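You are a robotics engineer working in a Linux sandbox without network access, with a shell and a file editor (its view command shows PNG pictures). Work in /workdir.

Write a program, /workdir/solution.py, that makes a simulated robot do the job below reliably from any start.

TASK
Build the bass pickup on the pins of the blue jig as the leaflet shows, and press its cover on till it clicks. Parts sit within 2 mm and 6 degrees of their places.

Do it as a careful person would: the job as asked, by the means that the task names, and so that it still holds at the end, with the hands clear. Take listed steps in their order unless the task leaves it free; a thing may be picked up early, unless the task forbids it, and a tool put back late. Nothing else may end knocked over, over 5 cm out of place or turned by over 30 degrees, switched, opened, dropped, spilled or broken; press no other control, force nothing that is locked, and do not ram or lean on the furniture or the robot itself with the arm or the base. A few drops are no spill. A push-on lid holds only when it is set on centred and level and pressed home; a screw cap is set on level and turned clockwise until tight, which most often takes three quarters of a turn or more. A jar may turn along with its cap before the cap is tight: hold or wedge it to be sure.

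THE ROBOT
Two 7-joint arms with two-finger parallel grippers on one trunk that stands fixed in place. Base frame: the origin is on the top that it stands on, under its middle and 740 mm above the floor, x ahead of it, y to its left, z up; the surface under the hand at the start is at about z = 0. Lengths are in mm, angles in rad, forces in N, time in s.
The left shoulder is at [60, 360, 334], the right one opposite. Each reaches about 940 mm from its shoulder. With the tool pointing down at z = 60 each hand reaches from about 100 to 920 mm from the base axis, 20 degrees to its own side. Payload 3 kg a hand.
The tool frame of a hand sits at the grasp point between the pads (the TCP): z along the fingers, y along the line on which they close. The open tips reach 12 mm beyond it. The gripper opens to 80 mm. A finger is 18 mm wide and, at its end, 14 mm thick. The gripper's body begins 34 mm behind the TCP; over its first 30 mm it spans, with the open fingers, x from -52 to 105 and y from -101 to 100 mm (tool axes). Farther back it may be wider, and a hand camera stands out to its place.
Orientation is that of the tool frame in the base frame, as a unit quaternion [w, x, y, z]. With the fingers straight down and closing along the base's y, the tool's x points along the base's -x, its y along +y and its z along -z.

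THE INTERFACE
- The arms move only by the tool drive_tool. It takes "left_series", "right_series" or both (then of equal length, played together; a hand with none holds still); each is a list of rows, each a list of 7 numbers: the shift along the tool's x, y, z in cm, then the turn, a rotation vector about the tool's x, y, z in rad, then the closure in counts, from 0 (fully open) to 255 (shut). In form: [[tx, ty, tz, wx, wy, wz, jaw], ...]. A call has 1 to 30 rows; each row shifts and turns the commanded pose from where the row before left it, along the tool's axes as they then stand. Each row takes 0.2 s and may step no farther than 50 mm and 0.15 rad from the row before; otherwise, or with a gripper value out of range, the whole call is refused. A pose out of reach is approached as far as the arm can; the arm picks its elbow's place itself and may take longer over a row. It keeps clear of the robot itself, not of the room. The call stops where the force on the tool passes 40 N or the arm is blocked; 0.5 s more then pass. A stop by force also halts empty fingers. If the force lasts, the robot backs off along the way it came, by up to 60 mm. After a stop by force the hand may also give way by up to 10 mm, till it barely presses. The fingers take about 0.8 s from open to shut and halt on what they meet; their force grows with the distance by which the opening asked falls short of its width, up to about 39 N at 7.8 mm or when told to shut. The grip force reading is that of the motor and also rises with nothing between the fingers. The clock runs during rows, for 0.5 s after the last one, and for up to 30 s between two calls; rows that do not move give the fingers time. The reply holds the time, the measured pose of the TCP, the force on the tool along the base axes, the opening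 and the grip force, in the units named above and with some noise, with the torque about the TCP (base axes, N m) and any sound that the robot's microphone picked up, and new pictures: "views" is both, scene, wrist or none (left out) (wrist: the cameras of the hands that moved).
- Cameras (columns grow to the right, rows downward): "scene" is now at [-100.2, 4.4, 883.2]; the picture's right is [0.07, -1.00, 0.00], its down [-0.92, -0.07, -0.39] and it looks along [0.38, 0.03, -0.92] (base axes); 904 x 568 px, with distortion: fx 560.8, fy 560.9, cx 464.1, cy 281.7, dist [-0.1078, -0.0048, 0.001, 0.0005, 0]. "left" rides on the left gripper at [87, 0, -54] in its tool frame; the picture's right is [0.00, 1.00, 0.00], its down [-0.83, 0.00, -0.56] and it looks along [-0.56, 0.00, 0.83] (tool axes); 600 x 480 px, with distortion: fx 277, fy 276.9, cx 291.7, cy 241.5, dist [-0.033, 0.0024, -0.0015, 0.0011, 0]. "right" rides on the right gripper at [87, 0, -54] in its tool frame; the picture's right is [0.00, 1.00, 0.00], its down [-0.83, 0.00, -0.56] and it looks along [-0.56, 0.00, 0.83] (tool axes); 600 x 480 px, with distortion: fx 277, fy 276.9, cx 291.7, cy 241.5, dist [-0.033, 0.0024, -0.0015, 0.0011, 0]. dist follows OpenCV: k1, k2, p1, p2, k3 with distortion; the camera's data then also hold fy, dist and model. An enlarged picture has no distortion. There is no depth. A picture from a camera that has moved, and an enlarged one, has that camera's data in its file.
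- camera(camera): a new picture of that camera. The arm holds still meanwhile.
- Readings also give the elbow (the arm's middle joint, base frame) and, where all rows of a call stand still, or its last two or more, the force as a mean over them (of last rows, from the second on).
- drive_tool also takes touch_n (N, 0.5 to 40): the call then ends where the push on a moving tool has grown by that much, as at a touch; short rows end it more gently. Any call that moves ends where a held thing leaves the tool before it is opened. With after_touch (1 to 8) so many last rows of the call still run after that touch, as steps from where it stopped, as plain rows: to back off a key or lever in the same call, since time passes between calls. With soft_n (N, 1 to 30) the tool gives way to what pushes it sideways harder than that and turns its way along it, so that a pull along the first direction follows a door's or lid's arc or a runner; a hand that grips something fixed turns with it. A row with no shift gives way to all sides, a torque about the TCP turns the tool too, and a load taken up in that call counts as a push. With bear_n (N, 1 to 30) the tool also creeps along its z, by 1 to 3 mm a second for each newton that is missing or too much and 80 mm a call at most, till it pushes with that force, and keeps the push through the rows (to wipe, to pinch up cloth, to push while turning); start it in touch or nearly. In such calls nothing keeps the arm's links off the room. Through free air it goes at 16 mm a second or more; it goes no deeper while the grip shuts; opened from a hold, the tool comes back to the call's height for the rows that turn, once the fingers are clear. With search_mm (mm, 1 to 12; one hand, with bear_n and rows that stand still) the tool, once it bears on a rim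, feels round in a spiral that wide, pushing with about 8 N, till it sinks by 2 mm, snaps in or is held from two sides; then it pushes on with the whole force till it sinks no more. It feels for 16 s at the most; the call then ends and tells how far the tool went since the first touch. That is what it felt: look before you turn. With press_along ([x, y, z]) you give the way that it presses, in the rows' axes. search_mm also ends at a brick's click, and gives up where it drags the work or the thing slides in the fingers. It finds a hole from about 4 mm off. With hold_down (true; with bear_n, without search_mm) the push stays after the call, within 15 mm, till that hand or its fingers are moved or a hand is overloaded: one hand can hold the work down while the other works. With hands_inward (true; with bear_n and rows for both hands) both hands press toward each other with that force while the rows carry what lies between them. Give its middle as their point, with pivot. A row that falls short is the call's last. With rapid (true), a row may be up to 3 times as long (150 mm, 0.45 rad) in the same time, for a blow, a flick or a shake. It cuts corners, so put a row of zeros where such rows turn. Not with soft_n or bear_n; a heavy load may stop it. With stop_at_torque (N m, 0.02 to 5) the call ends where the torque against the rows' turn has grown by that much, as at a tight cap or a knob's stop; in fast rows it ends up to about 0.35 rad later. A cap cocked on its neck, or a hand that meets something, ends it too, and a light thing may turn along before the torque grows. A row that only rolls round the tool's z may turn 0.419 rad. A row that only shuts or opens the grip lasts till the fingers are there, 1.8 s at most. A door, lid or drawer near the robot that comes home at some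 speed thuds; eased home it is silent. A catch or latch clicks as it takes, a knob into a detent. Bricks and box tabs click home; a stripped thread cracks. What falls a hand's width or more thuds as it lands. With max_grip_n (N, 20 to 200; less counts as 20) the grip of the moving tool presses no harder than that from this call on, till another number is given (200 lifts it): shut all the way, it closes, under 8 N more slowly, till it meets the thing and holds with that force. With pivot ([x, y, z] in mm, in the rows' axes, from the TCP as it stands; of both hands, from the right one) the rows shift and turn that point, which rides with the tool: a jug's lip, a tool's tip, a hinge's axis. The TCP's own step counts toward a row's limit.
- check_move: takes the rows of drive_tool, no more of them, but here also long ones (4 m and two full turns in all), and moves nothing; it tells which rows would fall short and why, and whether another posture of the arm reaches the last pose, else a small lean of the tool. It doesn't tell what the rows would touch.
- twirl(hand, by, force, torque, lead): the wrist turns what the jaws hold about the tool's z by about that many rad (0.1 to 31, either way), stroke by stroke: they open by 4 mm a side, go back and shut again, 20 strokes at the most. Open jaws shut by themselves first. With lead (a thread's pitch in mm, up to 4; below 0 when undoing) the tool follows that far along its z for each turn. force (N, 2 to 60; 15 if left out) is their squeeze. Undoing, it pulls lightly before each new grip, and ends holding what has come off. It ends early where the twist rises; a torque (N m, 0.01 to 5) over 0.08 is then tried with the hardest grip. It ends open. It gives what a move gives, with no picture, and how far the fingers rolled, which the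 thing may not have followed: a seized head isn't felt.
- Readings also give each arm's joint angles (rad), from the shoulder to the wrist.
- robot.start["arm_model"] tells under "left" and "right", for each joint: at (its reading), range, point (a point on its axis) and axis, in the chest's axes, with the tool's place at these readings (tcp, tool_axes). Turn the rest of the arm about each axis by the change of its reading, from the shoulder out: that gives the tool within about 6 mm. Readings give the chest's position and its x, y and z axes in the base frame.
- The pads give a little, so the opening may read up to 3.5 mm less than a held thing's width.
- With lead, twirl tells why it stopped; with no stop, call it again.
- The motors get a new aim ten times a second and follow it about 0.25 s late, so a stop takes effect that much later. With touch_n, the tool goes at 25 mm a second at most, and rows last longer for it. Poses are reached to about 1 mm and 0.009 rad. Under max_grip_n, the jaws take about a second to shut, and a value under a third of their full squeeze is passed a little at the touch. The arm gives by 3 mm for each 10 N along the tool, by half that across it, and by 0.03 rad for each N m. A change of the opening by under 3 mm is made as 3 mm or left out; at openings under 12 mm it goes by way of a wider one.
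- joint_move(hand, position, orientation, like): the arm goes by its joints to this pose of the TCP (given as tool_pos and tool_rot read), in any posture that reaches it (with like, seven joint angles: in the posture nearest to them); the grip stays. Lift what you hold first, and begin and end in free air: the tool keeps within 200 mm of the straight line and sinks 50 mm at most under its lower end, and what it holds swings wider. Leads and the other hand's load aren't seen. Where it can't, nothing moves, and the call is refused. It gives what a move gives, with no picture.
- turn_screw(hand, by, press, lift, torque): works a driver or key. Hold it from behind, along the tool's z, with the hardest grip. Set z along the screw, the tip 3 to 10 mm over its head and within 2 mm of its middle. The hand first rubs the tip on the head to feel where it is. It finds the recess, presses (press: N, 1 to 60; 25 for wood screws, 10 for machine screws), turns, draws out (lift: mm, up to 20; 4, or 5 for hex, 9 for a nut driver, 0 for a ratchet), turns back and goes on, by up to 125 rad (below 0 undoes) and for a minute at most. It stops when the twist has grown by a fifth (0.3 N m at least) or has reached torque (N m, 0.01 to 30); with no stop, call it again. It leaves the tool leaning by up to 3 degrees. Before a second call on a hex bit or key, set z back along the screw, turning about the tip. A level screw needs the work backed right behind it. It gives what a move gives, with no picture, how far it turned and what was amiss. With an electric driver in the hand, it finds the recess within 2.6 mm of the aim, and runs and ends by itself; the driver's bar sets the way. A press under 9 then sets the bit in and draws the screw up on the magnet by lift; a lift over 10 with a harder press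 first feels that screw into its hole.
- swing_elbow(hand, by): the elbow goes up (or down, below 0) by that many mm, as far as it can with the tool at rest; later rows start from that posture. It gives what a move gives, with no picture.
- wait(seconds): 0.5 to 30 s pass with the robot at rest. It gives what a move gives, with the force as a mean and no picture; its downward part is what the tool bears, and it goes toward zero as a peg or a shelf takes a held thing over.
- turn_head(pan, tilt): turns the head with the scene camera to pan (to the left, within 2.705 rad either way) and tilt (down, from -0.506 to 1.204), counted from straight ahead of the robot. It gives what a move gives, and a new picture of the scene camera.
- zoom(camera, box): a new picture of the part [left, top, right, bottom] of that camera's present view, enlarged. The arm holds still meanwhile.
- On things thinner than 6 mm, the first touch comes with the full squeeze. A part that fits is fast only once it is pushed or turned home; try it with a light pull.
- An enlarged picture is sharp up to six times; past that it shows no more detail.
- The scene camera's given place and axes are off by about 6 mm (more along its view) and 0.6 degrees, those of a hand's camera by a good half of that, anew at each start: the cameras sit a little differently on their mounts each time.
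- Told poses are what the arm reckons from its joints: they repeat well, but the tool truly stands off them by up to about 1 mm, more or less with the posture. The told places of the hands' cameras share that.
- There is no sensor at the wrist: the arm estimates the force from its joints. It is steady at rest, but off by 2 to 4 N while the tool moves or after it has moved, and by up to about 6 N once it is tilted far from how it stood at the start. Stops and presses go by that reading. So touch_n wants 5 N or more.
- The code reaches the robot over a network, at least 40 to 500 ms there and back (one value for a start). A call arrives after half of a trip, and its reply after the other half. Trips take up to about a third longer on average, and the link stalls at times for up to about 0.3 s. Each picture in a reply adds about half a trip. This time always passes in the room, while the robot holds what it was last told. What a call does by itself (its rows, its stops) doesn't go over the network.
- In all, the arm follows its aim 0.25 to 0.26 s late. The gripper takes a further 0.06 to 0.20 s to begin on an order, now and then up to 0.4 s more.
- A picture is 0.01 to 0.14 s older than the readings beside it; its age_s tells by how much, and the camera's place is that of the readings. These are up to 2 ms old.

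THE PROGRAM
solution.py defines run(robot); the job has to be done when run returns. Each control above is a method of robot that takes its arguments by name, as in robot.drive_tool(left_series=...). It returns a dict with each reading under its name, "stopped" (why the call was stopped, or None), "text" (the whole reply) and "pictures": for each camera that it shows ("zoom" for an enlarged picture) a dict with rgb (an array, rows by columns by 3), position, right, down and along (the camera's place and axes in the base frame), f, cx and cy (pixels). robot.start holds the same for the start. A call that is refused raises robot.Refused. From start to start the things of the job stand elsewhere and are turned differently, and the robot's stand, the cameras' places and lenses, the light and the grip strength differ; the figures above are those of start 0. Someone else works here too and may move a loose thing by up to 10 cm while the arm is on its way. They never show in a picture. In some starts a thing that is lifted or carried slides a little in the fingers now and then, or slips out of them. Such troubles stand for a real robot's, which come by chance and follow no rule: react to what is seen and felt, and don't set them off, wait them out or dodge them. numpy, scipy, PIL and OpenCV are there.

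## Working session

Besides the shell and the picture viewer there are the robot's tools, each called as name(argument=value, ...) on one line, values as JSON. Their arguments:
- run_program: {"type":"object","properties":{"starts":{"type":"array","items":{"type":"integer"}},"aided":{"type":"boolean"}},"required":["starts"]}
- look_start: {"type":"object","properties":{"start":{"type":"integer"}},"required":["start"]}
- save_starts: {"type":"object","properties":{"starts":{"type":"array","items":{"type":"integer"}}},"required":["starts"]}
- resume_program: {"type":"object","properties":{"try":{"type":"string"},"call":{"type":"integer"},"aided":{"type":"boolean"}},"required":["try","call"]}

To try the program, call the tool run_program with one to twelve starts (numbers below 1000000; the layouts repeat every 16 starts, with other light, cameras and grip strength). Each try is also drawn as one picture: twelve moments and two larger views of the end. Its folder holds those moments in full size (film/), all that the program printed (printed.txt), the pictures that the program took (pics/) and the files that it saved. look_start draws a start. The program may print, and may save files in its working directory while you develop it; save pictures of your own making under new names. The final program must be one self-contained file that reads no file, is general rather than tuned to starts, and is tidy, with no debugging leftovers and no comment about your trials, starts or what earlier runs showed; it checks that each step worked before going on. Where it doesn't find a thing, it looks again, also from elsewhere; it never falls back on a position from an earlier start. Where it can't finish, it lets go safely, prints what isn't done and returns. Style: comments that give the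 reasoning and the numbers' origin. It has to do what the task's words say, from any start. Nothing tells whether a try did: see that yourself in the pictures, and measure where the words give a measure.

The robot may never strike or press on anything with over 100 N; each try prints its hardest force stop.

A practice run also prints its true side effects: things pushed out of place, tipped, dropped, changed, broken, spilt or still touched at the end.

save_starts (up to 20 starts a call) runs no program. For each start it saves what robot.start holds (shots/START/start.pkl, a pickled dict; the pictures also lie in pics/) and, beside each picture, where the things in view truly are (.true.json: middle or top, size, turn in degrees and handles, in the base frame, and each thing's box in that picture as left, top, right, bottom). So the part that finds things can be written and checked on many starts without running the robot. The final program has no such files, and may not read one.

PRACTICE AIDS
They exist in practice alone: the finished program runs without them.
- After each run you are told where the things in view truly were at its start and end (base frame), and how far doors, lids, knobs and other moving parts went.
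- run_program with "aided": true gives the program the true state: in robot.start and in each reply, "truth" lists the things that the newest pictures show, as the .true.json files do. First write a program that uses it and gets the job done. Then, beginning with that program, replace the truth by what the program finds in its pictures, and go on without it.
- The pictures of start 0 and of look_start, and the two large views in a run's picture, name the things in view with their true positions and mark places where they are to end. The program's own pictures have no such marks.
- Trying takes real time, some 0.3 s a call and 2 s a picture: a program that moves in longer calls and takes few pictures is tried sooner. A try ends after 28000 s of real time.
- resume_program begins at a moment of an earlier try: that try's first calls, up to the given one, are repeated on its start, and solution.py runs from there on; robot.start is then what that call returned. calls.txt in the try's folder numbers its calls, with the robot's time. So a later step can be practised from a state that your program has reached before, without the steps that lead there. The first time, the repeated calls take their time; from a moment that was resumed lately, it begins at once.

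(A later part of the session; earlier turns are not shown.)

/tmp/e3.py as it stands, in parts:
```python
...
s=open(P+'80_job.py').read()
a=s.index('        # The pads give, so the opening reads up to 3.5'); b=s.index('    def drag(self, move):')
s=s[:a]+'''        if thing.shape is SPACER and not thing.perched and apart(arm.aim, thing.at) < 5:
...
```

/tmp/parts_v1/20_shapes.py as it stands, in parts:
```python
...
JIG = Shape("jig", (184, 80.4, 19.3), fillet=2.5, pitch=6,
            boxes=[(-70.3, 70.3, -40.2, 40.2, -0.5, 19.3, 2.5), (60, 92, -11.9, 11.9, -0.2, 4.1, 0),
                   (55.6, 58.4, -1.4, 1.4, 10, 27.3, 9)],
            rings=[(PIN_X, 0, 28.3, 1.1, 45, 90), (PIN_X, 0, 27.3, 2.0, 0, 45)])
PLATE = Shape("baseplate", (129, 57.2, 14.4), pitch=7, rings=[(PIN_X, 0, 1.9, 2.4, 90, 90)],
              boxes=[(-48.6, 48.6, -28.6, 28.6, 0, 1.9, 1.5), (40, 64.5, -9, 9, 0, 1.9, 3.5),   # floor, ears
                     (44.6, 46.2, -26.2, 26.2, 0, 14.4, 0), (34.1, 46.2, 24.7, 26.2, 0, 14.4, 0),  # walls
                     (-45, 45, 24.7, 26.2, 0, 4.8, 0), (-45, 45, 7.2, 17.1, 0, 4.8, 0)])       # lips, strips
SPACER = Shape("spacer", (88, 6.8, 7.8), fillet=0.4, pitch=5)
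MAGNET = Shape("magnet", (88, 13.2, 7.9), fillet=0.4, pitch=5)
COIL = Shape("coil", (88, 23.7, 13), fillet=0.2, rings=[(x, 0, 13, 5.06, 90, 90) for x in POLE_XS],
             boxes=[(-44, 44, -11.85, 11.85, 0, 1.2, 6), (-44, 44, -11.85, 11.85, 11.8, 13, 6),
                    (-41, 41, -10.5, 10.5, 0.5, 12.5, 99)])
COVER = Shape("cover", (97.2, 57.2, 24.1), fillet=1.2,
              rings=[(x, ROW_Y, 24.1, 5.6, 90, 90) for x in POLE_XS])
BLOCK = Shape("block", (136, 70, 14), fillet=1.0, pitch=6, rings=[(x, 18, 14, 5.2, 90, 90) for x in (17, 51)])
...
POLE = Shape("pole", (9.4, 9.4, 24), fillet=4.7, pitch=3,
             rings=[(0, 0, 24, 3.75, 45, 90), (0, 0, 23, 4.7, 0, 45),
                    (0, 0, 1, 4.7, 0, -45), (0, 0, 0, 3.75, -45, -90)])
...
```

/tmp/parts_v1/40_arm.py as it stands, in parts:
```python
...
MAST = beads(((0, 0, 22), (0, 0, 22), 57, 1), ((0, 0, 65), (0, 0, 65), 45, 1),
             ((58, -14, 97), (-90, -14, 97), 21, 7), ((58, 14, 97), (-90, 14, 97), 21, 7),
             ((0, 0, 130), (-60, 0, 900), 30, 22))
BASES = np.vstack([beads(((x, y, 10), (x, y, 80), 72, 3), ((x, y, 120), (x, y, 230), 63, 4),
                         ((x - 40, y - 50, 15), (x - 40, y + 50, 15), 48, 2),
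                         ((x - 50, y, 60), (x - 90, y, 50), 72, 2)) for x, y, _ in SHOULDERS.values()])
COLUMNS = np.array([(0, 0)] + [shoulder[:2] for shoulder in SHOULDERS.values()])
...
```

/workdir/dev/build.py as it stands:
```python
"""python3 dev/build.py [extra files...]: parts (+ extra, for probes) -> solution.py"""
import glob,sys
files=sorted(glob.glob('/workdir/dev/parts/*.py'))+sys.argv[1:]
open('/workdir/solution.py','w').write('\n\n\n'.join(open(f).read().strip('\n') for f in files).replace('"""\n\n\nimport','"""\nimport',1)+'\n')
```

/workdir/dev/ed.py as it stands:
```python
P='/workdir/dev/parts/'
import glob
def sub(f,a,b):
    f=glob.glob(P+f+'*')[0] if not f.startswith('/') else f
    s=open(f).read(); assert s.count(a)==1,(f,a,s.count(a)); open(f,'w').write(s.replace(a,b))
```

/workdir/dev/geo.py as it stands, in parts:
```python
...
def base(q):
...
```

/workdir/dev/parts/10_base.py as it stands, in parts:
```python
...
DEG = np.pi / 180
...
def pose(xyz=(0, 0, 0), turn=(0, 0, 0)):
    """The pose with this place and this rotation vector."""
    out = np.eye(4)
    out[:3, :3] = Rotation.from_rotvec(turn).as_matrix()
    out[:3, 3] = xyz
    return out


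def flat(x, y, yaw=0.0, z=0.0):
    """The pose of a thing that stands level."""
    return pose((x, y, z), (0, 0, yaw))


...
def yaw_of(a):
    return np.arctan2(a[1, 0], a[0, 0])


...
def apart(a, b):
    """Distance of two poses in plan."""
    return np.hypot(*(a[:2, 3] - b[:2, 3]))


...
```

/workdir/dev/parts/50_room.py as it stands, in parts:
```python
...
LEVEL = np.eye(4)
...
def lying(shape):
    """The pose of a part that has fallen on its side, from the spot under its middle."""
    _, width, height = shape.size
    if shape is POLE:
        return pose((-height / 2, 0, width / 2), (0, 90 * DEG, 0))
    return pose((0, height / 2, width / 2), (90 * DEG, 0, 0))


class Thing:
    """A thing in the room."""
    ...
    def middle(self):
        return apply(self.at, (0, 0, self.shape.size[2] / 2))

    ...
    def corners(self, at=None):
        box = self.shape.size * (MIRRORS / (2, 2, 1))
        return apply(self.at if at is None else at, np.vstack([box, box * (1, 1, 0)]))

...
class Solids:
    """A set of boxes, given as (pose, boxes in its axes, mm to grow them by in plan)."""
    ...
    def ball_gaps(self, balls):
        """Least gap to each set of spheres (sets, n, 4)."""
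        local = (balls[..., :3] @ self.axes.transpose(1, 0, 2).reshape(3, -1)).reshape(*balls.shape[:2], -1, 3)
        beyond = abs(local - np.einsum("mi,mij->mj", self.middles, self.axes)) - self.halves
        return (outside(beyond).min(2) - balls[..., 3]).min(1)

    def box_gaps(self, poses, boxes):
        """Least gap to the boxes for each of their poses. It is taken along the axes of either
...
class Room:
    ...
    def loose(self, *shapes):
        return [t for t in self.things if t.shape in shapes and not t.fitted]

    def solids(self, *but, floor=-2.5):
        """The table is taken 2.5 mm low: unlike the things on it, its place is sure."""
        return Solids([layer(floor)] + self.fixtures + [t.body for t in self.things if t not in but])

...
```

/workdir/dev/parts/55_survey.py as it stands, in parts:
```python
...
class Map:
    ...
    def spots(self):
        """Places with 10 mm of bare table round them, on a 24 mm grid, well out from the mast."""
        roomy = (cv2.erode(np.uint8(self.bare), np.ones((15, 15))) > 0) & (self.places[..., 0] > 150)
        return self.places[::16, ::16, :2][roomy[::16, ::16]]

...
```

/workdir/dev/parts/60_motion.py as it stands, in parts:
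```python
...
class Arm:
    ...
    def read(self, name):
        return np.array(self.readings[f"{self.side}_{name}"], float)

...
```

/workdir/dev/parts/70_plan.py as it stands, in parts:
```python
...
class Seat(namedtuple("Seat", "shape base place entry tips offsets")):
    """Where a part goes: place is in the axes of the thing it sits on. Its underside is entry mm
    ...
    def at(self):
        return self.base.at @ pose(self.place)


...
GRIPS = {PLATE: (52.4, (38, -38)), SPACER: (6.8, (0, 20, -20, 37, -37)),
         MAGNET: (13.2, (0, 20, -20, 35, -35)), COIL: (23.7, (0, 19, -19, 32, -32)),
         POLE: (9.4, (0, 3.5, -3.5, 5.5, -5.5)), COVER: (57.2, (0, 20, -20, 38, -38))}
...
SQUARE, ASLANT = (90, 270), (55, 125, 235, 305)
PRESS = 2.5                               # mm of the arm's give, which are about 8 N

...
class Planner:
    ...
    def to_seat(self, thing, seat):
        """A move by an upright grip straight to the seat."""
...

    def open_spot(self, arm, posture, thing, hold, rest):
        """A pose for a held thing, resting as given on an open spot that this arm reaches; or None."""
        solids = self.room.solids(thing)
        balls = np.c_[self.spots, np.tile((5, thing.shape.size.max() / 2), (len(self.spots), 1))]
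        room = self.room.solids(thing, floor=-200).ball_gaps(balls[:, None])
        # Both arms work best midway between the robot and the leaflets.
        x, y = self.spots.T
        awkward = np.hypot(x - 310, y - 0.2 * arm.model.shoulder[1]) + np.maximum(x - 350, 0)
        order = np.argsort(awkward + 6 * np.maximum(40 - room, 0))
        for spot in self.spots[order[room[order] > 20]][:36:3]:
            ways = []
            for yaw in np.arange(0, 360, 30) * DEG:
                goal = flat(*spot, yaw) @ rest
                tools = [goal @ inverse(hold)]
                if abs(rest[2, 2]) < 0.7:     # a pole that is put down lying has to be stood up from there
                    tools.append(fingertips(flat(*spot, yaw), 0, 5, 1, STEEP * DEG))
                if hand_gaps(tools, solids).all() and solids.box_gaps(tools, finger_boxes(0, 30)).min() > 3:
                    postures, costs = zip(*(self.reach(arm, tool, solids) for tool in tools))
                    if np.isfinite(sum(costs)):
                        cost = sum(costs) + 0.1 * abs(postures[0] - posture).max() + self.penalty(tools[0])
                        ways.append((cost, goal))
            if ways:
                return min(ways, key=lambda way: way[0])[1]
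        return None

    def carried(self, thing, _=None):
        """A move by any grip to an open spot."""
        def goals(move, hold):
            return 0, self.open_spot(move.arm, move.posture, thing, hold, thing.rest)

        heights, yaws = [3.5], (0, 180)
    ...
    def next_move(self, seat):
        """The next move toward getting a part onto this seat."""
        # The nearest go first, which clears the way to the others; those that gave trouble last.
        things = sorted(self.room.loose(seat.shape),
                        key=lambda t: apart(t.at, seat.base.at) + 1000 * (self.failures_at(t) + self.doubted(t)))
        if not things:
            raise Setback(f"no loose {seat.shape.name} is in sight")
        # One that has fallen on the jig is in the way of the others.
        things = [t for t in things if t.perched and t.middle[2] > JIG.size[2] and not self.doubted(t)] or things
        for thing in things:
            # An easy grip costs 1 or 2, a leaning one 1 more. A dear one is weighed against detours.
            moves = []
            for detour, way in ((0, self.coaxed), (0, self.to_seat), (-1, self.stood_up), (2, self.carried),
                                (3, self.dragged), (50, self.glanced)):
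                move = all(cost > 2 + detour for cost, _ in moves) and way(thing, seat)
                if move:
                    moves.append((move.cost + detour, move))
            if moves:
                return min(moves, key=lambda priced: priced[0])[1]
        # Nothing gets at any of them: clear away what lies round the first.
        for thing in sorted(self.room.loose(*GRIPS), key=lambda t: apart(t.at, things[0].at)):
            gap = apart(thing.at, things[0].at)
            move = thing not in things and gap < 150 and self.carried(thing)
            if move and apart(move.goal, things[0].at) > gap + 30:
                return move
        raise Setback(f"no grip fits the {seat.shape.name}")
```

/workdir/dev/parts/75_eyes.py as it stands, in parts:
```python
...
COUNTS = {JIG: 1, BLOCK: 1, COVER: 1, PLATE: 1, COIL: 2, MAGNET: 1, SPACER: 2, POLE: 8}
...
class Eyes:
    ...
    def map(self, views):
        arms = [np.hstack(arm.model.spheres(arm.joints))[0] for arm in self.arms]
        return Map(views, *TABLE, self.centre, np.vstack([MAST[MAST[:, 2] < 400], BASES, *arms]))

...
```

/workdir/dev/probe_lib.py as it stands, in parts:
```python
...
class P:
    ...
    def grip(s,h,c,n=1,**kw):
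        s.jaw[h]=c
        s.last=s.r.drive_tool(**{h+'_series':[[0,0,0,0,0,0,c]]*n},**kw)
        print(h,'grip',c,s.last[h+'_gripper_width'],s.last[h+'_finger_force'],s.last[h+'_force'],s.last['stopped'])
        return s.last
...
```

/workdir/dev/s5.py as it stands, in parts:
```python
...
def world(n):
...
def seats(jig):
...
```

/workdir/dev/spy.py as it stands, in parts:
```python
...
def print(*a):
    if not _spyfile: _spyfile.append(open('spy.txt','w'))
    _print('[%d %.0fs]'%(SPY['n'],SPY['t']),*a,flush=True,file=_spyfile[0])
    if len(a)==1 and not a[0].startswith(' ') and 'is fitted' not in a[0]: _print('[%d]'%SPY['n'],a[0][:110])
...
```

```bash
cd /workdir; cat dev/s5.py; cat dev/parts/40_arm.py; ls shots | tr '\n' ' '
```

```text
__n=__name__; __name__='x'
exec(open('/workdir/dev/s4.py').read())
import os
class FakeRobot:
    def __init__(s,rd): s.start=rd
    def check_move(s,**k): return dict(text='ok')
def world(n):
    f='/workdir/dev/cache%d.pkl'%n
    if not os.path.exists(f):
        M=make(n); F=M.find({**COUNTS,POLE:8},[]); T=[t for t in truth(n) if t['name'] in NAMES]
        off=np.median([min((f.middle[:2]-t['centre'][:2] for t in T if NAMES[t['name']] is f.shape),key=np.linalg.norm) for f in F if f.shape not in(JIG,BLOCK,POLE)],0)
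        D=flat(*-off); things=[]
        for t in T: things.append((NAMES[t['name']].name,flat(*t['centre'][:2],t['yaw']*DEG)@(lying(POLE) if t['tilt']>45 else LEVEL)))
        for t in F:
            t.at=D@t.at
            if not t.upright and t.support>.43 and t.middle[0]>20 and abs(t.middle[1])<380:
                for i,(nm,a) in enumerate(things):
                    if nm=='pole' and np.hypot(*(Thing(POLE,a).middle-t.middle)[:2])<10: things[i]=('pole',flat(*Thing(POLE,a).middle[:2],yaw_of(t.ground))@lying(POLE))
            if t.upright and t.support>.6 and abs(t.middle[1])<450 and not any(nm==t.shape.name and np.hypot(*(Thing(t.shape,a).middle-t.middle)[:2])<12 for nm,a in things) and not (t.shape is POLE and t.middle[1]>300): things.append((t.shape.name,flat(*t.at[:2,3],yaw_of(t.at))))
        if not any(nm=='block' for nm,_ in things): things.append(('block',flat(F[0].at[0,3]-90,F[0].at[1,3]-160,np.pi/2)))
        fx=[(D@a,b,d) for a,b,d in M.fixtures()]
        ok=cv2.erode(np.uint8(M.bare),np.ones((15,15)))[::16,::16]>0
        pickle.dump((things,fx,M.places[::16,::16][ok][:,:2]-off,log(n)['rd']),open(f,'wb'))
    things,fx,spots,rd=pickle.load(open(f,'rb'))
    SH={s.name:s for s in COUNTS}
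    room=Room(); room.fixtures=fx; room.things=[Thing(SH[nm],a) for nm,a in things]
    arms=[Arm(FakeRobot(rd),s,room,dict(rd)) for s in('left','right')]; arms[0].other,arms[1].other=arms[1],arms[0]
    P=Planner(room,arms); P.spots=spots
    return room,arms,P
def seats(jig):
    plate=yield Seat(PLATE,jig,(0,0,19.3),9,4,[-38])
    for s in SIDES: yield Seat(SPACER,plate,(0,s*20.95,1.9),12.5,3.6,[0,20,-20])
    yield Seat(MAGNET,plate,(0,0,1.9),12.5,5,[0,20,-20])
    c1=yield Seat(COIL,plate,(0,-12.2,9.8),4.6,6,[0,19,-19])
    c2=yield Seat(COIL,plate,(0,12.2,9.8),13,10,[0,19,-19])
    for c in(c1,c2):
        for x in POLE_XS: yield Seat(POLE,c,(x,0,-5),18,17,GRIPS[POLE][1])
    yield Seat(COVER,plate,(0,0,1.9),27,8,[0])
def lean_of(T): return np.arcsin(T[2,0])/DEG
if __n=='__main__':
  for n in map(int,sys.argv[1:]):
    room,arms,P=world(n); jig=room.loose(JIG)[0]; jig.fitted=True; g=seats(jig); th=None; out=[]; T0=time.time()
    while True:
        try: seat=g.send(th)
        except StopIteration: break
        for k in range(6):
            t0=time.time()
            try: m=P.next_move(seat)
            except Setback as e:
                out.append('\n     <<%s %.0fs>>'%(e,time.time()-t0)); th=(room.loose(seat.shape) or [Thing(POLE,LEVEL)])[0]; break
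            th=m.thing
            if m.seated: out.append('%s%s%.1f'%(seat.shape.name[0],m.arm.side[0].upper(),m.cost)); break
            out.append('\n     <%s %s%s: %s %s lean %.0f cost %.1f to %s tilt %.0f %.0fs>'%(th.shape.name,th.middle[:2].round(),'' if th.upright else ' LYING','carry' if m.grip.width else 'DRAG z%.0f'%(m.grip.tool[2,3]-th.shape.size[2]),m.arm.side,lean_of(m.grip.tool),m.cost,m.goal[:2,3].round(),np.arccos(np.clip(m.goal[2,2],-1,1))/DEG,time.time()-t0))
            out.append('yaw %.0f fix %.0f near %s'%(yaw_of(th.ground)/DEG,Solids([(a,b,0) for a,b,_ in room.fixtures]).box_gaps(th.at,th.shape.boxes)[0],sorted((round(Solids([(t.at,t.shape.boxes,0)]).box_gaps(th.at,th.shape.boxes)[0]),t.shape.name) for t in room.things if t is not th)[:2]))
            th.at=m.goal
            if th.shape is POLE and abs(th.at[2,2])>.7: th.at=flat(*th.middle[:2])
        th.at=seat.base.at@pose(seat.place); th.fitted=True
    print(n%16,'%.0fs'%(time.time()-T0),*out,flush=True)
# ---------------------------------------------------------------- the arms' geometry
# Link lengths are those of robot.start["arm_model"] with every joint at zero; the left arm is
# the mirror image of the right one.
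UPPER_ARM, FOREARM, WRIST = np.array([82.5, 0, 316]), np.array([-82.5, 0, 384]), np.array([-88., 0, 207])
SHOULDERS = {"left": np.array([60., 360, 334]), "right": np.array([60., -360, 334])}


def beads(*runs):
    """Spheres [x, y, z, radius], strung along runs of (from, to, radius, count)."""
    return np.array([[*p, radius] for a, b, radius, count in runs for p in np.linspace(a, b, count)])


# The links as spheres, each in the axes that follow joint 1, 2 ... 7, sized from pictures of the
# arm. The last set is the gripper about the TCP; its small beads stand for the corners that
# reach x = -52 and, at the camera, x = 105, both 44 mm behind the TCP.
LINKS = [beads(((0, -72, 0), (0, 0, -110), 57, 3)),
         beads(((0, 72, 0), (0, 0, 130), 57, 3), ((0, 0, 0), (0, 0, 0), 57, 1)),
         beads(((0, 0, 200), (82, 55, 316), 57, 3)),
         beads(((0, -55, 0), (-82, 0, 110), 57, 3), ((0, 0, 0), (0, 0, 0), 57, 1)),
         beads(((0, 0, -225), (0, 0, -185), 56, 2), ((0, 45, -140), (0, 82, 0), 47, 4)),
         beads(((0, 0, 0), (-45, 0, 0), 52, 2), ((-88, 0, -40), (-88, 0, 65), 46, 3)),
         beads(((0, -76, -62), (0, 76, -62), 28, 7), ((0, -72, -94), (0, 72, -94), 32, 6),
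               ((-39, -12, -57), (-39, 12, -57), 16, 2), ((86, 0, -62), (86, 0, -62), 24, 1),
               ((55, 0, -80), (55, 0, -125), 28, 2))]
OPEN_TIPS = beads(((0, -58, 6), (0, 58, 6), 5, 2))
# What never moves: the head's mast with its foot and bracket, and the arms' bases.
MAST = beads(((0, 0, 22), (0, 0, 22), 57, 1), ((0, 0, 65), (0, 0, 65), 45, 1),
             ((58, -14, 97), (-90, -14, 97), 21, 7), ((58, 14, 97), (-90, 14, 97), 21, 7),
             ((0, 0, 130), (-60, 0, 900), 30, 22))
BASES = np.vstack([beads(((x, y, 10), (x, y, 80), 72, 3), ((x, y, 120), (x, y, 230), 63, 4),
                         ((x - 40, y - 50, 15), (x - 40, y + 50, 15), 48, 2),
                         ((x - 50, y, 60), (x - 90, y, 50), 72, 2)) for x, y, _ in SHOULDERS.values()])
COLUMNS = np.array([(0, 0)] + [shoulder[:2] for shoulder in SHOULDERS.values()])
# check_move shows that the robot keeps 15 mm more off the bases, and 13 mm less off the slim mast,
# than off its other links. It then stops an arm somewhere between these gaps to the spheres.
KEEP_OFF = np.vstack([MAST - (0, 0, 0, 13), BASES + (0, 0, 0, 15)])
LEAST_GAP, SURE_GAP = 12.0, 30.0


def squeeze(gap):
    """The cost of coming so close to the robot itself."""
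    return np.interp(gap, (LEAST_GAP, 20, 28, 45), (5, 2.5, 0.8, 0))


def off_column(at):
    """Where a pose lies in plan from the nearest of the mast and the bases."""
    return min(at[:2, 3] - COLUMNS, key=np.linalg.norm)


def gaps(a, b):
    """Least gap between the spheres of each set in a (sets, n, 4) and those of b."""
    b = np.broadcast_to(b, (len(a),) + b.shape[-2:])
    square = ((a[..., :3] ** 2).sum(-1)[:, :, None] + (b[..., :3] ** 2).sum(-1)[:, None]
              - 2 * a[..., :3] @ b[..., :3].transpose(0, 2, 1))
    return (np.sqrt(np.maximum(square, 0)) - a[..., 3, None] - b[:, None, :, 3]).min((1, 2))


class Kinematics:
    """Where one arm's links are for given joint angles, and the reverse."""

    def __init__(self, side, start):
        self.shoulder = SHOULDERS[side]
        mirror = -1 if side == "left" else 1
        self.signs = np.array([mirror, 1] * 3 + [mirror])
        self.limits = np.array(start["arm_model"][side]["range"]).T
        self.links = [link * (1, mirror, 1, 1) for link in LINKS]

    def frames(self, joints):
        """Origin and axes after each joint, for a stack of postures."""
        angles = np.atleast_2d(joints) * self.signs
        axes = list(itertools.accumulate((spin(2 - i % 2, angles[:, i]) for i in range(7)), np.matmul))
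        shoulder = np.tile(self.shoulder, (len(angles), 1))
        elbow = shoulder + axes[2] @ UPPER_ARM
        wrist = elbow + axes[3] @ FOREARM
        return [shoulder] * 3 + [elbow, wrist, wrist, wrist + axes[5] @ WRIST], axes

    def tool(self, joints):
        origins, axes = self.frames(joints)
        out = pose(origins[6][0])
        out[:3, :3] = axes[6][0]
        return out

    def spheres(self, joints, *on_hand):
        """For each link, its spheres in the base frame: (postures, n, 4)."""
        out, links = [], self.links[:6] + [np.vstack([self.links[6], *on_hand])]
        for origin, axes, link in zip(*self.frames(joints), links):
            centres = origin[:, None] + link[:, :3] @ axes.transpose(0, 2, 1)
            out.append(np.dstack([centres, np.tile(link[:, 3], (len(origin), 1))]))
        return out

    def postures(self, tool, rolls=None):
        """All postures that reach a pose. Once the last joint is chosen, the rest follows in
        closed form, two ways at the wrist and two at the shoulder."""
        if rolls is None:
            outward = tool[:3, :3].T @ (tool[:3, 3] - self.shoulder - WRIST[2] * tool[:3, 2])
            normal = np.cross(outward, tool[2, :3])       # the roll that keeps the elbow upright
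            rolls = np.arctan2(normal[0], normal[1]) + np.arange(0, 360, 5) * DEG
        else:
            rolls = rolls * self.signs[6]
        sixth = tool[:3, :3] @ spin(2, -rolls)
        back = self.shoulder - (tool[:3, 3] - sixth @ WRIST)
        a, b = np.linalg.norm(UPPER_ARM), np.linalg.norm(FOREARM)
        bend = ((back ** 2).sum(1) - a * a - b * b) / (2 * a * b)
        straight = np.arctan2(UPPER_ARM[0], UPPER_ARM[2]) - np.arctan2(FOREARM[0], FOREARM[2])
        q4 = straight + np.arccos(np.clip(bend, -1, 1))
        u = -(spin(1, -q4) @ UPPER_ARM + FOREARM)
        v = np.einsum("nji,nj->ni", sixth, back)
        sine = -v[:, 1] / u[:, 0]
        good = (abs(bend) < 1) & (abs(sine) < 1)
        rolls, sixth, q4, u, v, sine = (x[good] for x in (rolls, sixth, q4, u, v, sine))
        found = []
        for q5 in (np.arcsin(sine), np.pi - np.arcsin(sine)):
            q6 = np.arctan2(u[:, 0] * np.cos(q5), u[:, 2]) - np.arctan2(v[:, 0], v[:, 2])
            third = sixth @ spin(1, -q6) @ spin(2, -q5) @ spin(1, -q4)
            for s in SIDES:
                found.append(np.c_[np.arctan2(s * third[:, 1, 2], s * third[:, 0, 2]),
                                   s * np.arccos(np.clip(third[:, 2, 2], -1, 1)),
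                                   np.arctan2(s * third[:, 2, 1], -s * third[:, 2, 0]), q4, q5, q6, rolls])
        middle = self.limits.mean(0)
        joints = middle + wrap(np.vstack(found) * self.signs - middle)
        return joints[self.slack(joints) > 0.03]

    def slack(self, joints):
        """How far the nearest joint is from its end."""
        return np.minimum(joints - self.limits[0], self.limits[1] - joints).min(-1)

    def clearance(self, joints, other):
        """Least gap to the robot itself; other holds the spheres of the other arm."""
        links = self.spheres(joints, OPEN_TIPS)
        return np.minimum.reduce([gaps(np.hstack(links[2:]), np.vstack([KEEP_OFF, other])),
                                  gaps(np.hstack(links[4:]), np.hstack(links[:2])),
                                  gaps(links[6], np.hstack(links[2:4] + [links[4][:, :4]]))])


0 1 10 11 12 13 14 15 2 3 4 5 6 7 8 9 
```

```bash
cd /workdir; cat > /tmp/a.py <<'E'
__name__='y'
exec(open('/workdir/dev/s5.py').read())
import collections
R=collections.defaultdict(list)
for n in range(16,32):
    room,arms,P=world(n); jig=room.loose(JIG)[0]; bl=room.loose(BLOCK)[0]
    fx=Solids([(a,b,0) for a,b,_ in room.fixtures])
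    print(n%16,'jig',p6(jig.at)[[0,1,5]].round(),'block',(p6(bl.at)-p6(jig.at))[[0,1]].round(),'front',round(min(a[0,3] for a,b,d in room.fixtures if d==3)),len(room.loose(POLE)),sum(not t.upright for t in room.loose(POLE)),end=' | ' if n%2==0 else '\n')
    for t in room.loose(*GRIPS):
        g=lambda ts: min(Solids([o.body]).box_gaps(t.at,t.shape.boxes)[0] for o in ts if o is not t)
        R[t.shape.name].append([*(t.middle-jig.middle)[:2],t.middle[0],g(room.loose(*GRIPS)),g([jig]),g([bl]),fx.box_gaps(t.at,t.shape.boxes)[0],*[Solids([t.body]).ball_gaps(np.array([[[*c,3,0]]]))[0] for c in COLUMNS[[0,2]]]])
print('dx dy x gapParts gapJig gapBlock gapLeaflet mast rbase')
for k,v in R.items():
    v=np.array(v); print(k,len(v)); print('  min',v.min(0).round()); print('  p20',np.percentile(v,20,axis=0).round()); print('  max',v.max(0).round())
E
OMP_NUM_THREADS=1 python3 /tmp/a.py
```

```text
0 jig [341.  -7.  90.] block [ -93. -162.] front 526 8 0 | 1 jig [340.  -8.  90.] block [ -86. -182.] front 529 8 0
2 jig [292. -57.  90.] block [ -90. -185.] front 453 7 0 | 3 jig [290. -58.  90.] block [ -86. -183.] front 481 8 1
4 jig [ 340. -108.   90.] block [ -88. -185.] front 532 8 0 | 5 jig [341.  -8.  90.] block [ -87. -183.] front 522 8 0
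6 jig [ 341. -409.   90.] block [ -90. -160.] front 432 8 0 | 7 jig [341.  -7.  91.] block [ -89. -185.] front 531 8 0
8 jig [ 340. -109.   90.] block [ -89. -185.] front 533 8 1 | 9 jig [341.  -8.  89.] block [ -90. -183.] front 527 8 0
10 jig [341.  -6.  89.] block [ -89. -186.] front 535 8 0 | 11 jig [291.  43.  90.] block [ -90. -185.] front 481 8 0
12 jig [ 339. -306.   90.] block [ -87. -186.] front 514 5 1 | 13 jig [ 292. -107.   91.] block [ -87. -186.] front 475 8 2
14 jig [341.  -8.  89.] block [ -90. -184.] front 528 8 0 | 15 jig [341.  43.  90.] block [ -90. -185.] front 536 8 0
dx dy x gapParts gapJig gapBlock gapLeaflet mast rbase
baseplate 16
  min [-145.  -20.  147.   25.    5.   71.   72.  110.  180.]
  p20 [-126.   74.  208.   31.   12.  124.  212.  163.  400.]
  max [ 50. 232. 384.  97. 128. 326. 290. 415. 555.]
magnet 16
  min [-242. -384.   55.    1.   12.   23.   35.   65.  122.]
  p20 [-211. -229.  130.   25.   23.   51.   44.  146.  167.]
  max [152. 124. 493. 109. 258. 223. 425. 525. 513.]
spacer 32
  min [ -23. -225.  282.    5.    6.   14.   16.  333.  216.]
  p20 [  29. -207.  346.   19.   37.   69.   58.  404.  303.]
  max [170. -49. 510.  92. 124. 218. 203. 704. 495.]
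coil 32
  min [-198.  -92.  143.   15.    1.   31.   29.  104.  166.]
  p20 [-93. -33. 241.  31.  33.  81.  61. 256. 322.]
  max [124. 255. 461. 119. 152. 361. 348. 591. 637.]
pole 124
  min [-297. -342.   40.    1.   -0.    4.    7.  114.   97.]
  p20 [-125. -233.  199.   26.   29.   48.  107.  225.  243.]
  max [198. 137. 539. 167. 271. 279. 473. 850. 572.]
cover 16
  min [-134.  -68.  158.   28.    0.   34.   18.  143.  242.]
  p20 [ 30.  70. 371.  36.  40. 205.  34. 373. 417.]
  max [135. 237. 476.  65. 117. 327. 260. 474. 685.]
```

```bash
cd /workdir; cat > dev/s8.py <<'E'
"""python3 dev/s8.py from to : the planner on made-up layouts"""
__name__='y'
exec(open('/workdir/dev/s5.py').read())
import collections
REL=collections.defaultdict(list)
for n in range(16,32):
    room,_,_=world(n); jig=room.loose(JIG)[0]
    for t in room.loose(*GRIPS): REL[t.shape].append((t.middle-jig.middle)[:2])
def made_up(seed):
    r=np.random.default_rng(seed); n=16+seed%16
    room,arms,P=world(n); jig=room.loose(JIG)[0]; bl=room.loose(BLOCK)[0]
    P.spots=np.vstack([P.spots]+[t.middle[:2] for t in room.loose(*GRIPS)])
    room.things=[jig,bl]; fx=Solids([(a,b,0) for a,b,_ in room.fixtures])
    for shape in (PLATE,COVER,COIL,MAGNET,SPACER,POLE):
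        for _ in range(COUNTS[shape]):
            while True:
                xy=jig.middle[:2]+REL[shape][r.integers(len(REL[shape]))]+r.normal(size=2)*30
                yaw=(-90+r.normal()*15)*DEG if shape is SPACER else r.uniform(0,2*np.pi)
                t=Thing(shape,flat(*xy,yaw)@(lying(POLE) if shape is POLE and r.random()<.05 else LEVEL))
                g=lambda ts: min([Solids([o.body]).box_gaps(t.at,t.shape.boxes)[0] for o in ts]+[99])
                col=[Solids([t.body]).ball_gaps(np.array([[[*c,3,0]]]))[0] for c in COLUMNS]
                rel=xy-jig.middle[:2]
                if (g(room.things[2:])>r.choice([3,15,25],p=[.1,.3,.6]) and g(room.things[:2])>r.choice([2,15],p=[.3,.7]) and fx.box_gaps(t.at,t.shape.boxes)[0]>(7 if shape is POLE else 15)
                    and col[0]>(65 if shape is MAGNET else 100) and min(col[1:])>(97 if shape is POLE else 120) and xy[0]>40 and -390<rel[1]<260 and rel[0]<200): break
            t.exact=True; room.things.append(t)
    P.spots=P.spots[room.solids(floor=-200).ball_gaps(np.c_[P.spots,np.tile((3,0),(len(P.spots),1))][:,None])>10]
    P.spots=np.vstack([P.spots]+[t.middle[:2] for t in room.loose(*GRIPS)])
    return room,arms,P
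def info(room,th):
    return '%s %s%s yaw %.0f fix %.0f near %s'%(th.shape.name,th.middle[:2].round(),'' if th.upright else ' LYING',yaw_of(th.ground)/DEG,Solids([(a,b,0) for a,b,_ in room.fixtures]).box_gaps(th.at,th.shape.boxes)[0],sorted((round(Solids([(t.at,t.shape.boxes,0)]).box_gaps(th.at,th.shape.boxes)[0]),t.shape.name) for t in room.things if t is not th)[:2])
def play(seed,only=None):
    room,arms,P=made_up(seed); jig=room.loose(JIG)[0]; jig.fitted=True; g=seats(jig); th=None; out=[]; T0=time.time(); extra=''
    while True:
        try: seat=g.send(th)
        except StopIteration: break
        why=None
        for k in range(8):
            try: m=P.next_move(seat)
            except Setback as e: why='STUCK'; break
            th=m.thing
            if m.seated: break
            extra+=th.shape.name[:2]+('c ' if m.grip.width else 'D ')
            th.at=m.goal
            if th.shape is POLE and abs(th.at[2,2])>.7: th.at=flat(*th.middle[:2])
        else: why='LOOP'
        if why:
            th=min(room.loose(seat.shape),key=lambda t:apart(t.at,seat.at)); out.append('\n   %s %s'%(why,info(room,th)))
            pickle.dump(dict(seed=seed,things=[(t.shape.name,t.at,t.fitted) for t in room.things],i=room.things.index(th),seat=(seat.shape.name,room.things.index(seat.base),*seat[2:])),open('/workdir/dev/stuck/%d_%s%d.pkl'%(seed,th.shape.name,len(out)),'wb'))
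        th.at=seat.base.at@pose(seat.place); th.fitted=True
    print(seed,seed%16,'%.0fs'%(time.time()-T0),extra,*out,flush=True)
if len(sys.argv)>2 and sys.argv[0].endswith('s8.py'):
    for seed in range(*map(int,sys.argv[1:])): play(seed)
E
mkdir -p dev/stuck; export OMP_NUM_THREADS=1; (timeout 3000 python3 dev/s8.py 0 96 2 > /tmp/s8a.txt 2>&1 &) ; (timeout 3000 python3 dev/s8.py 1 96 2 > /tmp/s8b.txt 2>&1 &); sleep 560; cat /tmp/s8a.txt /tmp/s8b.txt
```

```text
0 0 11s 
2 2 19s spD coc poc poc 
4 4 11s 
6 6 23s poc poc poc poc 
8 8 15s maD coc coc 
10 10 13s spD poc poc 
12 12 43s spD spc poc poc poc poc poc poc poc poc 
14 14 11s spc 
16 0 13s spD mac coD 
18 2 15s bac bac bac bac bac bac bac bac maD  
   LOOP baseplate [ 50. 107.] yaw 90 fix 375 near [(95, 'coil'), (122, 'coil')]
20 4 15s spD spD poc 
22 6 46s spD mac coD coD coc coc poc poc poc poc poc poc 
24 8 17s mac poc poc 
26 10 13s spD mac poc poc coc 
28 12 38s spD spc mac poc poc poc poc poc poc 
30 14 18s spc poc poc poc poc 
32 0 16s mac poc poc poc 
34 2 16s poc poc 
36 4 23s mac poc poc poc poc poc 
38 6 46s coD coc poc poc poc poc poc poc poc poc poc  
   LOOP pole [ 238. -118.] yaw 0 fix 281 near [(39, 'pole'), (55, 'pole')]
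40 8 13s spc 
42 10 14s poc poc 
44 12 33s spc mac coc poc poc poc poc poc 
46 14 22s spc mac mac mac mac mac mac mac mac coD poc  
   LOOP magnet [104. -45.] yaw -120 fix 396 near [(71, 'coil'), (81, 'pole')]
48 0 10s poc 
50 2 16s coD poc 
52 4 11s 
1 1 13s mac 
3 3 28s poc coc coc coc coc coc coc coc coc  
   LOOP cover [158.  -4.] yaw 60 fix 268 near [(43, 'jig'), (44, 'pole')]
5 5 13s poc poc poc 
7 7 11s 
9 9 12s mac 
11 11 19s spc poc poc poc coD 
13 13 26s spD coc coc coc coc coc coc coc coc  
   LOOP cover [163. -64.] yaw 60 fix 270 near [(39, 'jig'), (52, 'pole')]
15 15 16s poc poc 
17 1 14s maD coc 
19 3 18s mac coc 
21 5 16s coc poc poc 
23 7 12s coc 
25 9 17s spD poc poc poc poc coc 
27 11 15s maD coD poc 
29 13 15s bac poc poc 
31 15 9s 
33 1 11s mac 
35 3 14s spD 
37 5 19s spD poc poc poc poc 
39 7 10s spD 
41 9 12s mac coD 
43 11 12s 
45 13 14s bac mac 
47 15 24s spc coc coc coc coc coc coc coc coc  
   LOOP cover [163.  10.] yaw -120 fix 322 near [(60, 'block'), (68, 'pole')]
49 1 12s spD 
51 3 11s mac 
53 5 13s spD coc 
55 7 10s bac 
57 9 15s spD poc 
59 11 14s coc 
61 13 16s mac mac coD 
63 15 11s spD 
65 1 18s spc poc poc poc 
67 3 12s bac 
69 5 14s poc poc 
71 7 12s mac 
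73 9 13s poc poc 
75 11 14s spD poc 
```

```bash
cd /workdir; sleep 240; cat /tmp/s8a.txt /tmp/s8b.txt | grep -B1 "LOOP\|STUCK" | grep -v '^--' | tail -22; cat /tmp/s8a.txt /tmp/s8b.txt | grep -c '^[0-9]'; cat > dev/s9.py <<'E'
"""python3 dev/s9.py files : what the planner has for stuck states"""
import sys; ARGS=sys.argv[1:]
exec(open('/workdir/dev/s8.py').read())
def stuck(f):
    d=pickle.load(open(f,'rb')); room,arms,P=made_up(d['seed']); SH={s.name:s for s in COUNTS}
    for t,(nm,at,fitted) in zip(room.things,d['things']): t.at,t.fitted=at,fitted
    return room,arms,P,room.things[d['i']],Seat(SH[d['seat'][0]],room.things[d['seat'][1]],*d['seat'][2:])
if sys.argv[0].endswith('s9.py'):
  for f in ARGS:
    room,arms,P,th,seat=stuck(f); print(f[-18:],info(room,th),'spots',len(P.spots))
    for way in (P.to_seat,P.carried,P.dragged):
        m=way(th,seat); print('    ',way.__name__,m and ('%.1f'%m.cost,m.arm.side,p6(m.goal)[[0,1,5]].round()))
E
OMP_NUM_THREADS=1 python3 dev/s9.py dev/stuck/*.pkl
```

```text
18 2 15s bac bac bac bac bac bac bac bac maD  
   LOOP baseplate [ 50. 107.] yaw 90 fix 375 near [(95, 'coil'), (122, 'coil')]
38 6 46s coD coc poc poc poc poc poc poc poc poc poc  
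   LOOP pole [ 238. -118.] yaw 0 fix 281 near [(39, 'pole'), (55, 'pole')]
46 14 22s spc mac mac mac mac mac mac mac mac coD poc  
   LOOP magnet [104. -45.] yaw -120 fix 396 near [(71, 'coil'), (81, 'pole')]
3 3 28s poc coc coc coc coc coc coc coc coc  
   LOOP cover [158.  -4.] yaw 60 fix 268 near [(43, 'jig'), (44, 'pole')]
13 13 26s spD coc coc coc coc coc coc coc coc  
   LOOP cover [163. -64.] yaw 60 fix 270 near [(39, 'jig'), (52, 'pole')]
47 15 24s spc coc coc coc coc coc coc coc coc  
   LOOP cover [163.  10.] yaw -120 fix 322 near [(60, 'block'), (68, 'pole')]
93
tuck/13_cover1.pkl cover [163. -64.] yaw 60 fix 270 near [(39, 'jig'), (52, 'pole')] spots 585
     to_seat None
     carried ('1.9', 'right', array([163., -64.,  60.]))
     dragged ('2.6', 'left', array([184., -76.,  60.]))
/18_baseplate1.pkl baseplate [ 50. 107.] yaw 90 fix 375 near [(95, 'coil'), (122, 'coil')] spots 589
     to_seat ('13.2', 'left', array([292., -57.,  90.]))
     carried ('3.7', 'right', array([ 50., 107.,  90.]))
     dragged None
stuck/38_pole1.pkl pole [ 238. -118.] yaw 0 fix 281 near [(39, 'pole'), (55, 'pole')] spots 705
     to_seat ('1.0', 'left', array([ 353., -380.,   18.]))
     carried ('0.8', 'left', array([310.,  98.,   0.]))
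     dragged None
stuck/3_cover1.pkl cover [158.  -4.] yaw 60 fix 268 near [(43, 'jig'), (44, 'pole')] spots 553
     to_seat None
     carried ('1.5', 'right', array([158.,  -4.,  60.]))
     dragged ('1.4', 'left', array([138.,  31.,  60.]))
uck/46_magnet1.pkl magnet [104. -45.] yaw -120 fix 396 near [(71, 'coil'), (81, 'pole')] spots 651
     to_seat None
     carried ('3.8', 'right', array([ 104.,  -45., -120.]))
     dragged ('5.2', 'left', array([ 131.,  -92., -120.]))
tuck/47_cover1.pkl cover [163.  10.] yaw -120 fix 322 near [(60, 'block'), (68, 'pole')] spots 664
     to_seat ('5.9', 'right', array([341.,  43., -90.]))
     carried ('1.4', 'right', array([ 163.,   10., -120.]))
     dragged ('1.1', 'left', array([ 145.,   28., -120.]))
```

```bash
cd /workdir; cp -r dev/parts /tmp/parts_v2; python3 - <<'E'
exec(open('/workdir/dev/ed.py').read())
sub('70','''    def open_spot(self, arm, posture, thing, hold, rest):
        """A pose for a held thing, resting as given on an open spot that this arm reaches; or None."""
''','''    def open_spot(self, arm, posture, thing, hold, rest, serves=lambda goal: True):
        """A pose for a held thing that serves, resting as given on an open spot that this arm
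        reaches; or None."""
''')
sub('70','''[:36:3]:''','''[:90:3]:''')
sub('70','''            if ways:
                return min(ways, key=lambda way: way[0])[1]
        return None

    def carried(self, thing, _=None):
        """A move by any grip to an open spot."""
        def goals(move, hold):
            return 0, self.open_spot(move.arm, move.posture, thing, hold, thing.rest)
''','''            for _, goal in sorted(ways, key=lambda way: way[0]):
                if serves(goal):
                    return goal
        return None

    def carried(self, thing, seat=None):
        """A move by any grip to an open spot; for a seat, to one from where it is easier to get to."""
        start, known = thing.at, {}

        def onward(at):
            key = *np.round(at[:2, 3]), round(yaw_of(at) / DEG) % 180 * (thing.shape is not POLE)
            if key not in known:
                thing.at = at
                move, thing.at = self.to_seat(thing, seat), start
                known[key] = move.cost if move else np.inf
            return known[key]

        def serves(goal):
            return not (seat and thing.upright) or onward(goal) < max(onward(start) - 2, EASY)

        def goals(move, hold):
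            return 0, self.open_spot(move.arm, move.posture, thing, hold, thing.rest, serves)
''')
sub('70','''PRESS = 2.5 ''','''EASY = 2.0                                # the most that an easy grip costs; a leaning one costs 1 more
PRESS = 2.5 ''')
sub('70','''            # An easy grip costs 1 or 2, a leaning one 1 more. A dear one is weighed against detours.
''','''            # A dear move is weighed against detours.
''')
sub('70','''all(cost > 2 + detour for''','''all(cost > EASY + detour for''')
E
sed -i 's/for k in range(8):/for k in range(14):/' dev/s8.py
sed -i 's/m=way(th,seat); print(/t0=time.time(); m=way(th,seat); print("%.0fs"%(time.time()-t0),/' dev/s9.py
OMP_NUM_THREADS=1 python3 dev/s9.py dev/stuck/*.pkl
```

```text
tuck/13_cover1.pkl cover [163. -64.] yaw 60 fix 270 near [(39, 'jig'), (52, 'pole')] spots 585
0s      to_seat None
2s      carried ('1.9', 'right', array([163., -64., -90.]))
1s      dragged ('2.6', 'left', array([184., -76.,  60.]))
/18_baseplate1.pkl baseplate [ 50. 107.] yaw 90 fix 375 near [(95, 'coil'), (122, 'coil')] spots 589
0s      to_seat ('13.2', 'left', array([292., -57.,  90.]))
1s      carried ('3.7', 'right', array([ 50., 107.,  60.]))
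0s      dragged None
stuck/38_pole1.pkl pole [ 238. -118.] yaw 0 fix 281 near [(39, 'pole'), (55, 'pole')] spots 705
1s      to_seat ('1.0', 'left', array([ 353., -380.,   18.]))
5s      carried ('0.8', 'left', array([310.,  98.,   0.]))
0s      dragged None
stuck/3_cover1.pkl cover [158.  -4.] yaw 60 fix 268 near [(43, 'jig'), (44, 'pole')] spots 553
0s      to_seat None
2s      carried ('1.5', 'right', array([158.,  -4.,  30.]))
1s      dragged ('1.4', 'left', array([138.,  31.,  60.]))
uck/46_magnet1.pkl magnet [104. -45.] yaw -120 fix 396 near [(71, 'coil'), (81, 'pole')] spots 651
0s      to_seat None
1s      carried ('3.8', 'right', array([ 104.,   75., -150.]))
0s      dragged ('5.2', 'left', array([ 131.,  -92., -120.]))
tuck/47_cover1.pkl cover [163.  10.] yaw -120 fix 322 near [(60, 'block'), (68, 'pole')] spots 664
0s      to_seat ('5.9', 'right', array([341.,  43., -90.]))
2s      carried ('1.4', 'right', array([ 163.,   10., -150.]))
1s      dragged ('1.1', 'left', array([ 145.,   28., -120.]))
```

```bash
cd /workdir; pkill -f s8.py; rm dev/stuck/*; sed -i 's/    P.spots=P.spots\[room.solids/    P.spots=P.spots[P.spots[:,0]>150]\n    P.spots=P.spots[room.solids/' dev/s8.py; export OMP_NUM_THREADS=1; (timeout 3000 python3 dev/s8.py 100 260 2 > /tmp/s8a.txt 2>&1 &) ; (timeout 3000 python3 dev/s8.py 101 260 2 > /tmp/s8b.txt 2>&1 &); sleep 570; cat /tmp/s8a.txt /tmp/s8b.txt | grep -B1 "LOOP\|STUCK\|Error" | grep -v '^--' | tail -22; cat /tmp/s8a.txt /tmp/s8b.txt | grep -c '^[0-9]'
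```

```text
134 6 42s bac coc poc poc poc poc poc poc coc  
   STUCK coil [ 128. -476.] yaw 31 fix 361 near [(54, 'block'), (128, 'jig')]
153 9 27s spc poc poc poc poc poc  
   STUCK magnet [79. -0.] yaw -85 fix 442 near [(96, 'pole'), (149, 'block')]
62
```

```bash
sleep 575; cat /tmp/s8a.txt /tmp/s8b.txt | grep -c '^[0-9]'
```

```text
120
```

```bash
sleep 330; cat /tmp/s8a.txt /tmp/s8b.txt | grep -B1 "LOOP\|STUCK\|Error" | grep -v '^--' | tail -32; cat /tmp/s8a.txt /tmp/s8b.txt | grep -c '^[0-9]'; cat /tmp/s8a.txt /tmp/s8b.txt | grep '^[0-9]' | sort -k3 -n | tail -6
```

```text
134 6 42s bac coc poc poc poc poc poc poc coc  
   STUCK coil [ 128. -476.] yaw 31 fix 361 near [(54, 'block'), (128, 'jig')]
153 9 27s spc poc poc poc poc poc  
   STUCK magnet [79. -0.] yaw -85 fix 442 near [(96, 'pole'), (149, 'block')]
189 13 46s spD coD coD coD coD coD coD coD coD coD coD coD coD coD coD poc poc  
   LOOP coil [  55. -186.] yaw -39 fix 387 near [(31, 'pole'), (57, 'pole')]
137
108 12 59s spc spc mac coc poc poc poc poc poc poc 
198 6 59s mac coc poc poc poc poc poc poc coc 
118 6 60s coc poc poc poc poc poc poc poc 
182 6 62s coc coc poc poc poc poc poc poc 
140 12 66s spc mac coc poc poc poc poc poc poc poc poc 
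156 12 73s spc spD mac poc poc poc poc poc poc poc poc poc 
```

```bash
cd /workdir; pkill -f s8.py; OMP_NUM_THREADS=1 python3 dev/s9.py dev/stuck/*.pkl; cat > /tmp/a.py <<'E'
import sys; sys.argv=['x']
exec(open('/workdir/dev/s9.py').read())
ims=[]
for f in sorted(glob.glob('/workdir/dev/stuck/*.pkl')):
    room,arms,P,th,seat=stuck(f); c=th.middle[:2]; im=np.full((400,400,3),255,np.uint8)
    px=lambda p: np.int32(np.c_[200-(p[:,1]-c[1]),200-(p[:,0]-c[0])])
    for b in np.vstack([MAST[MAST[:,2]<140],BASES]): cv2.circle(im,tuple(map(int,px(b[None])[0])),int(b[3]),(180,180,180),1)
    for t in room.things: cv2.polylines(im,[cv2.convexHull(px(t.corners()))],True,(0,0,255) if t is th else (0,0,0),1)
    ims.append(im)
cv2.imwrite('/workdir/pics/m.png',np.hstack(ims))
E
OMP_NUM_THREADS=1 python3 /tmp/a.py
```

```text
tuck/134_coil1.pkl coil [ 128. -476.] yaw 31 fix 361 near [(54, 'block'), (128, 'jig')] spots 569
0s      to_seat None
0s      carried None
0s      dragged None
ck/153_magnet1.pkl magnet [79. -0.] yaw -85 fix 442 near [(96, 'pole'), (149, 'block')] spots 534
0s      to_seat None
0s      carried None
0s      dragged None
tuck/189_coil1.pkl coil [  55. -186.] yaw -39 fix 387 near [(31, 'pole'), (57, 'pole')] spots 478
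0s      to_seat ('9.0', 'left', array([ 280., -107.,   91.]))
2s      carried ('6.3', 'right', array([ 338.,   63., -120.]))
0s      dragged ('4.2', 'left', array([  70., -166.,  -39.]))
```

View /workdir/pics/m.png

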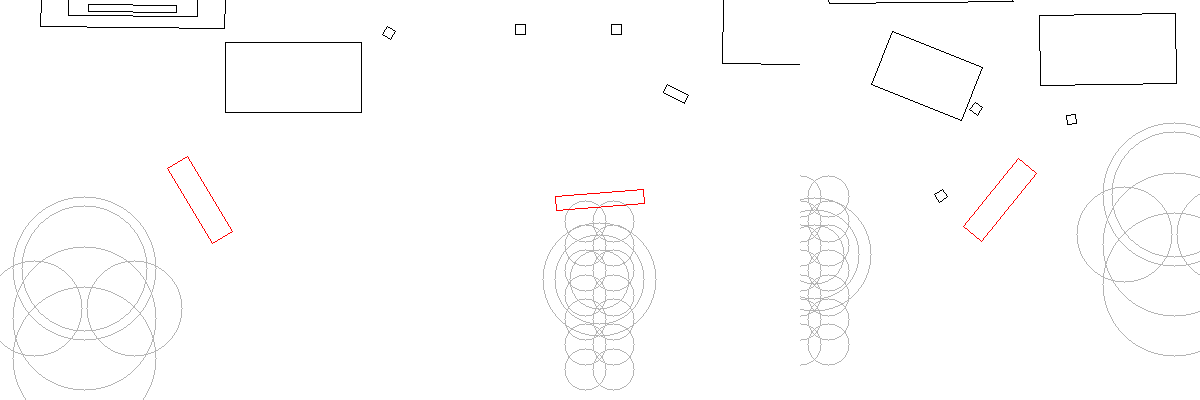

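```bash
cd /workdir; python3 dev/build.py dev/spy.py dev/drop.py
```

```text
(no output)
```

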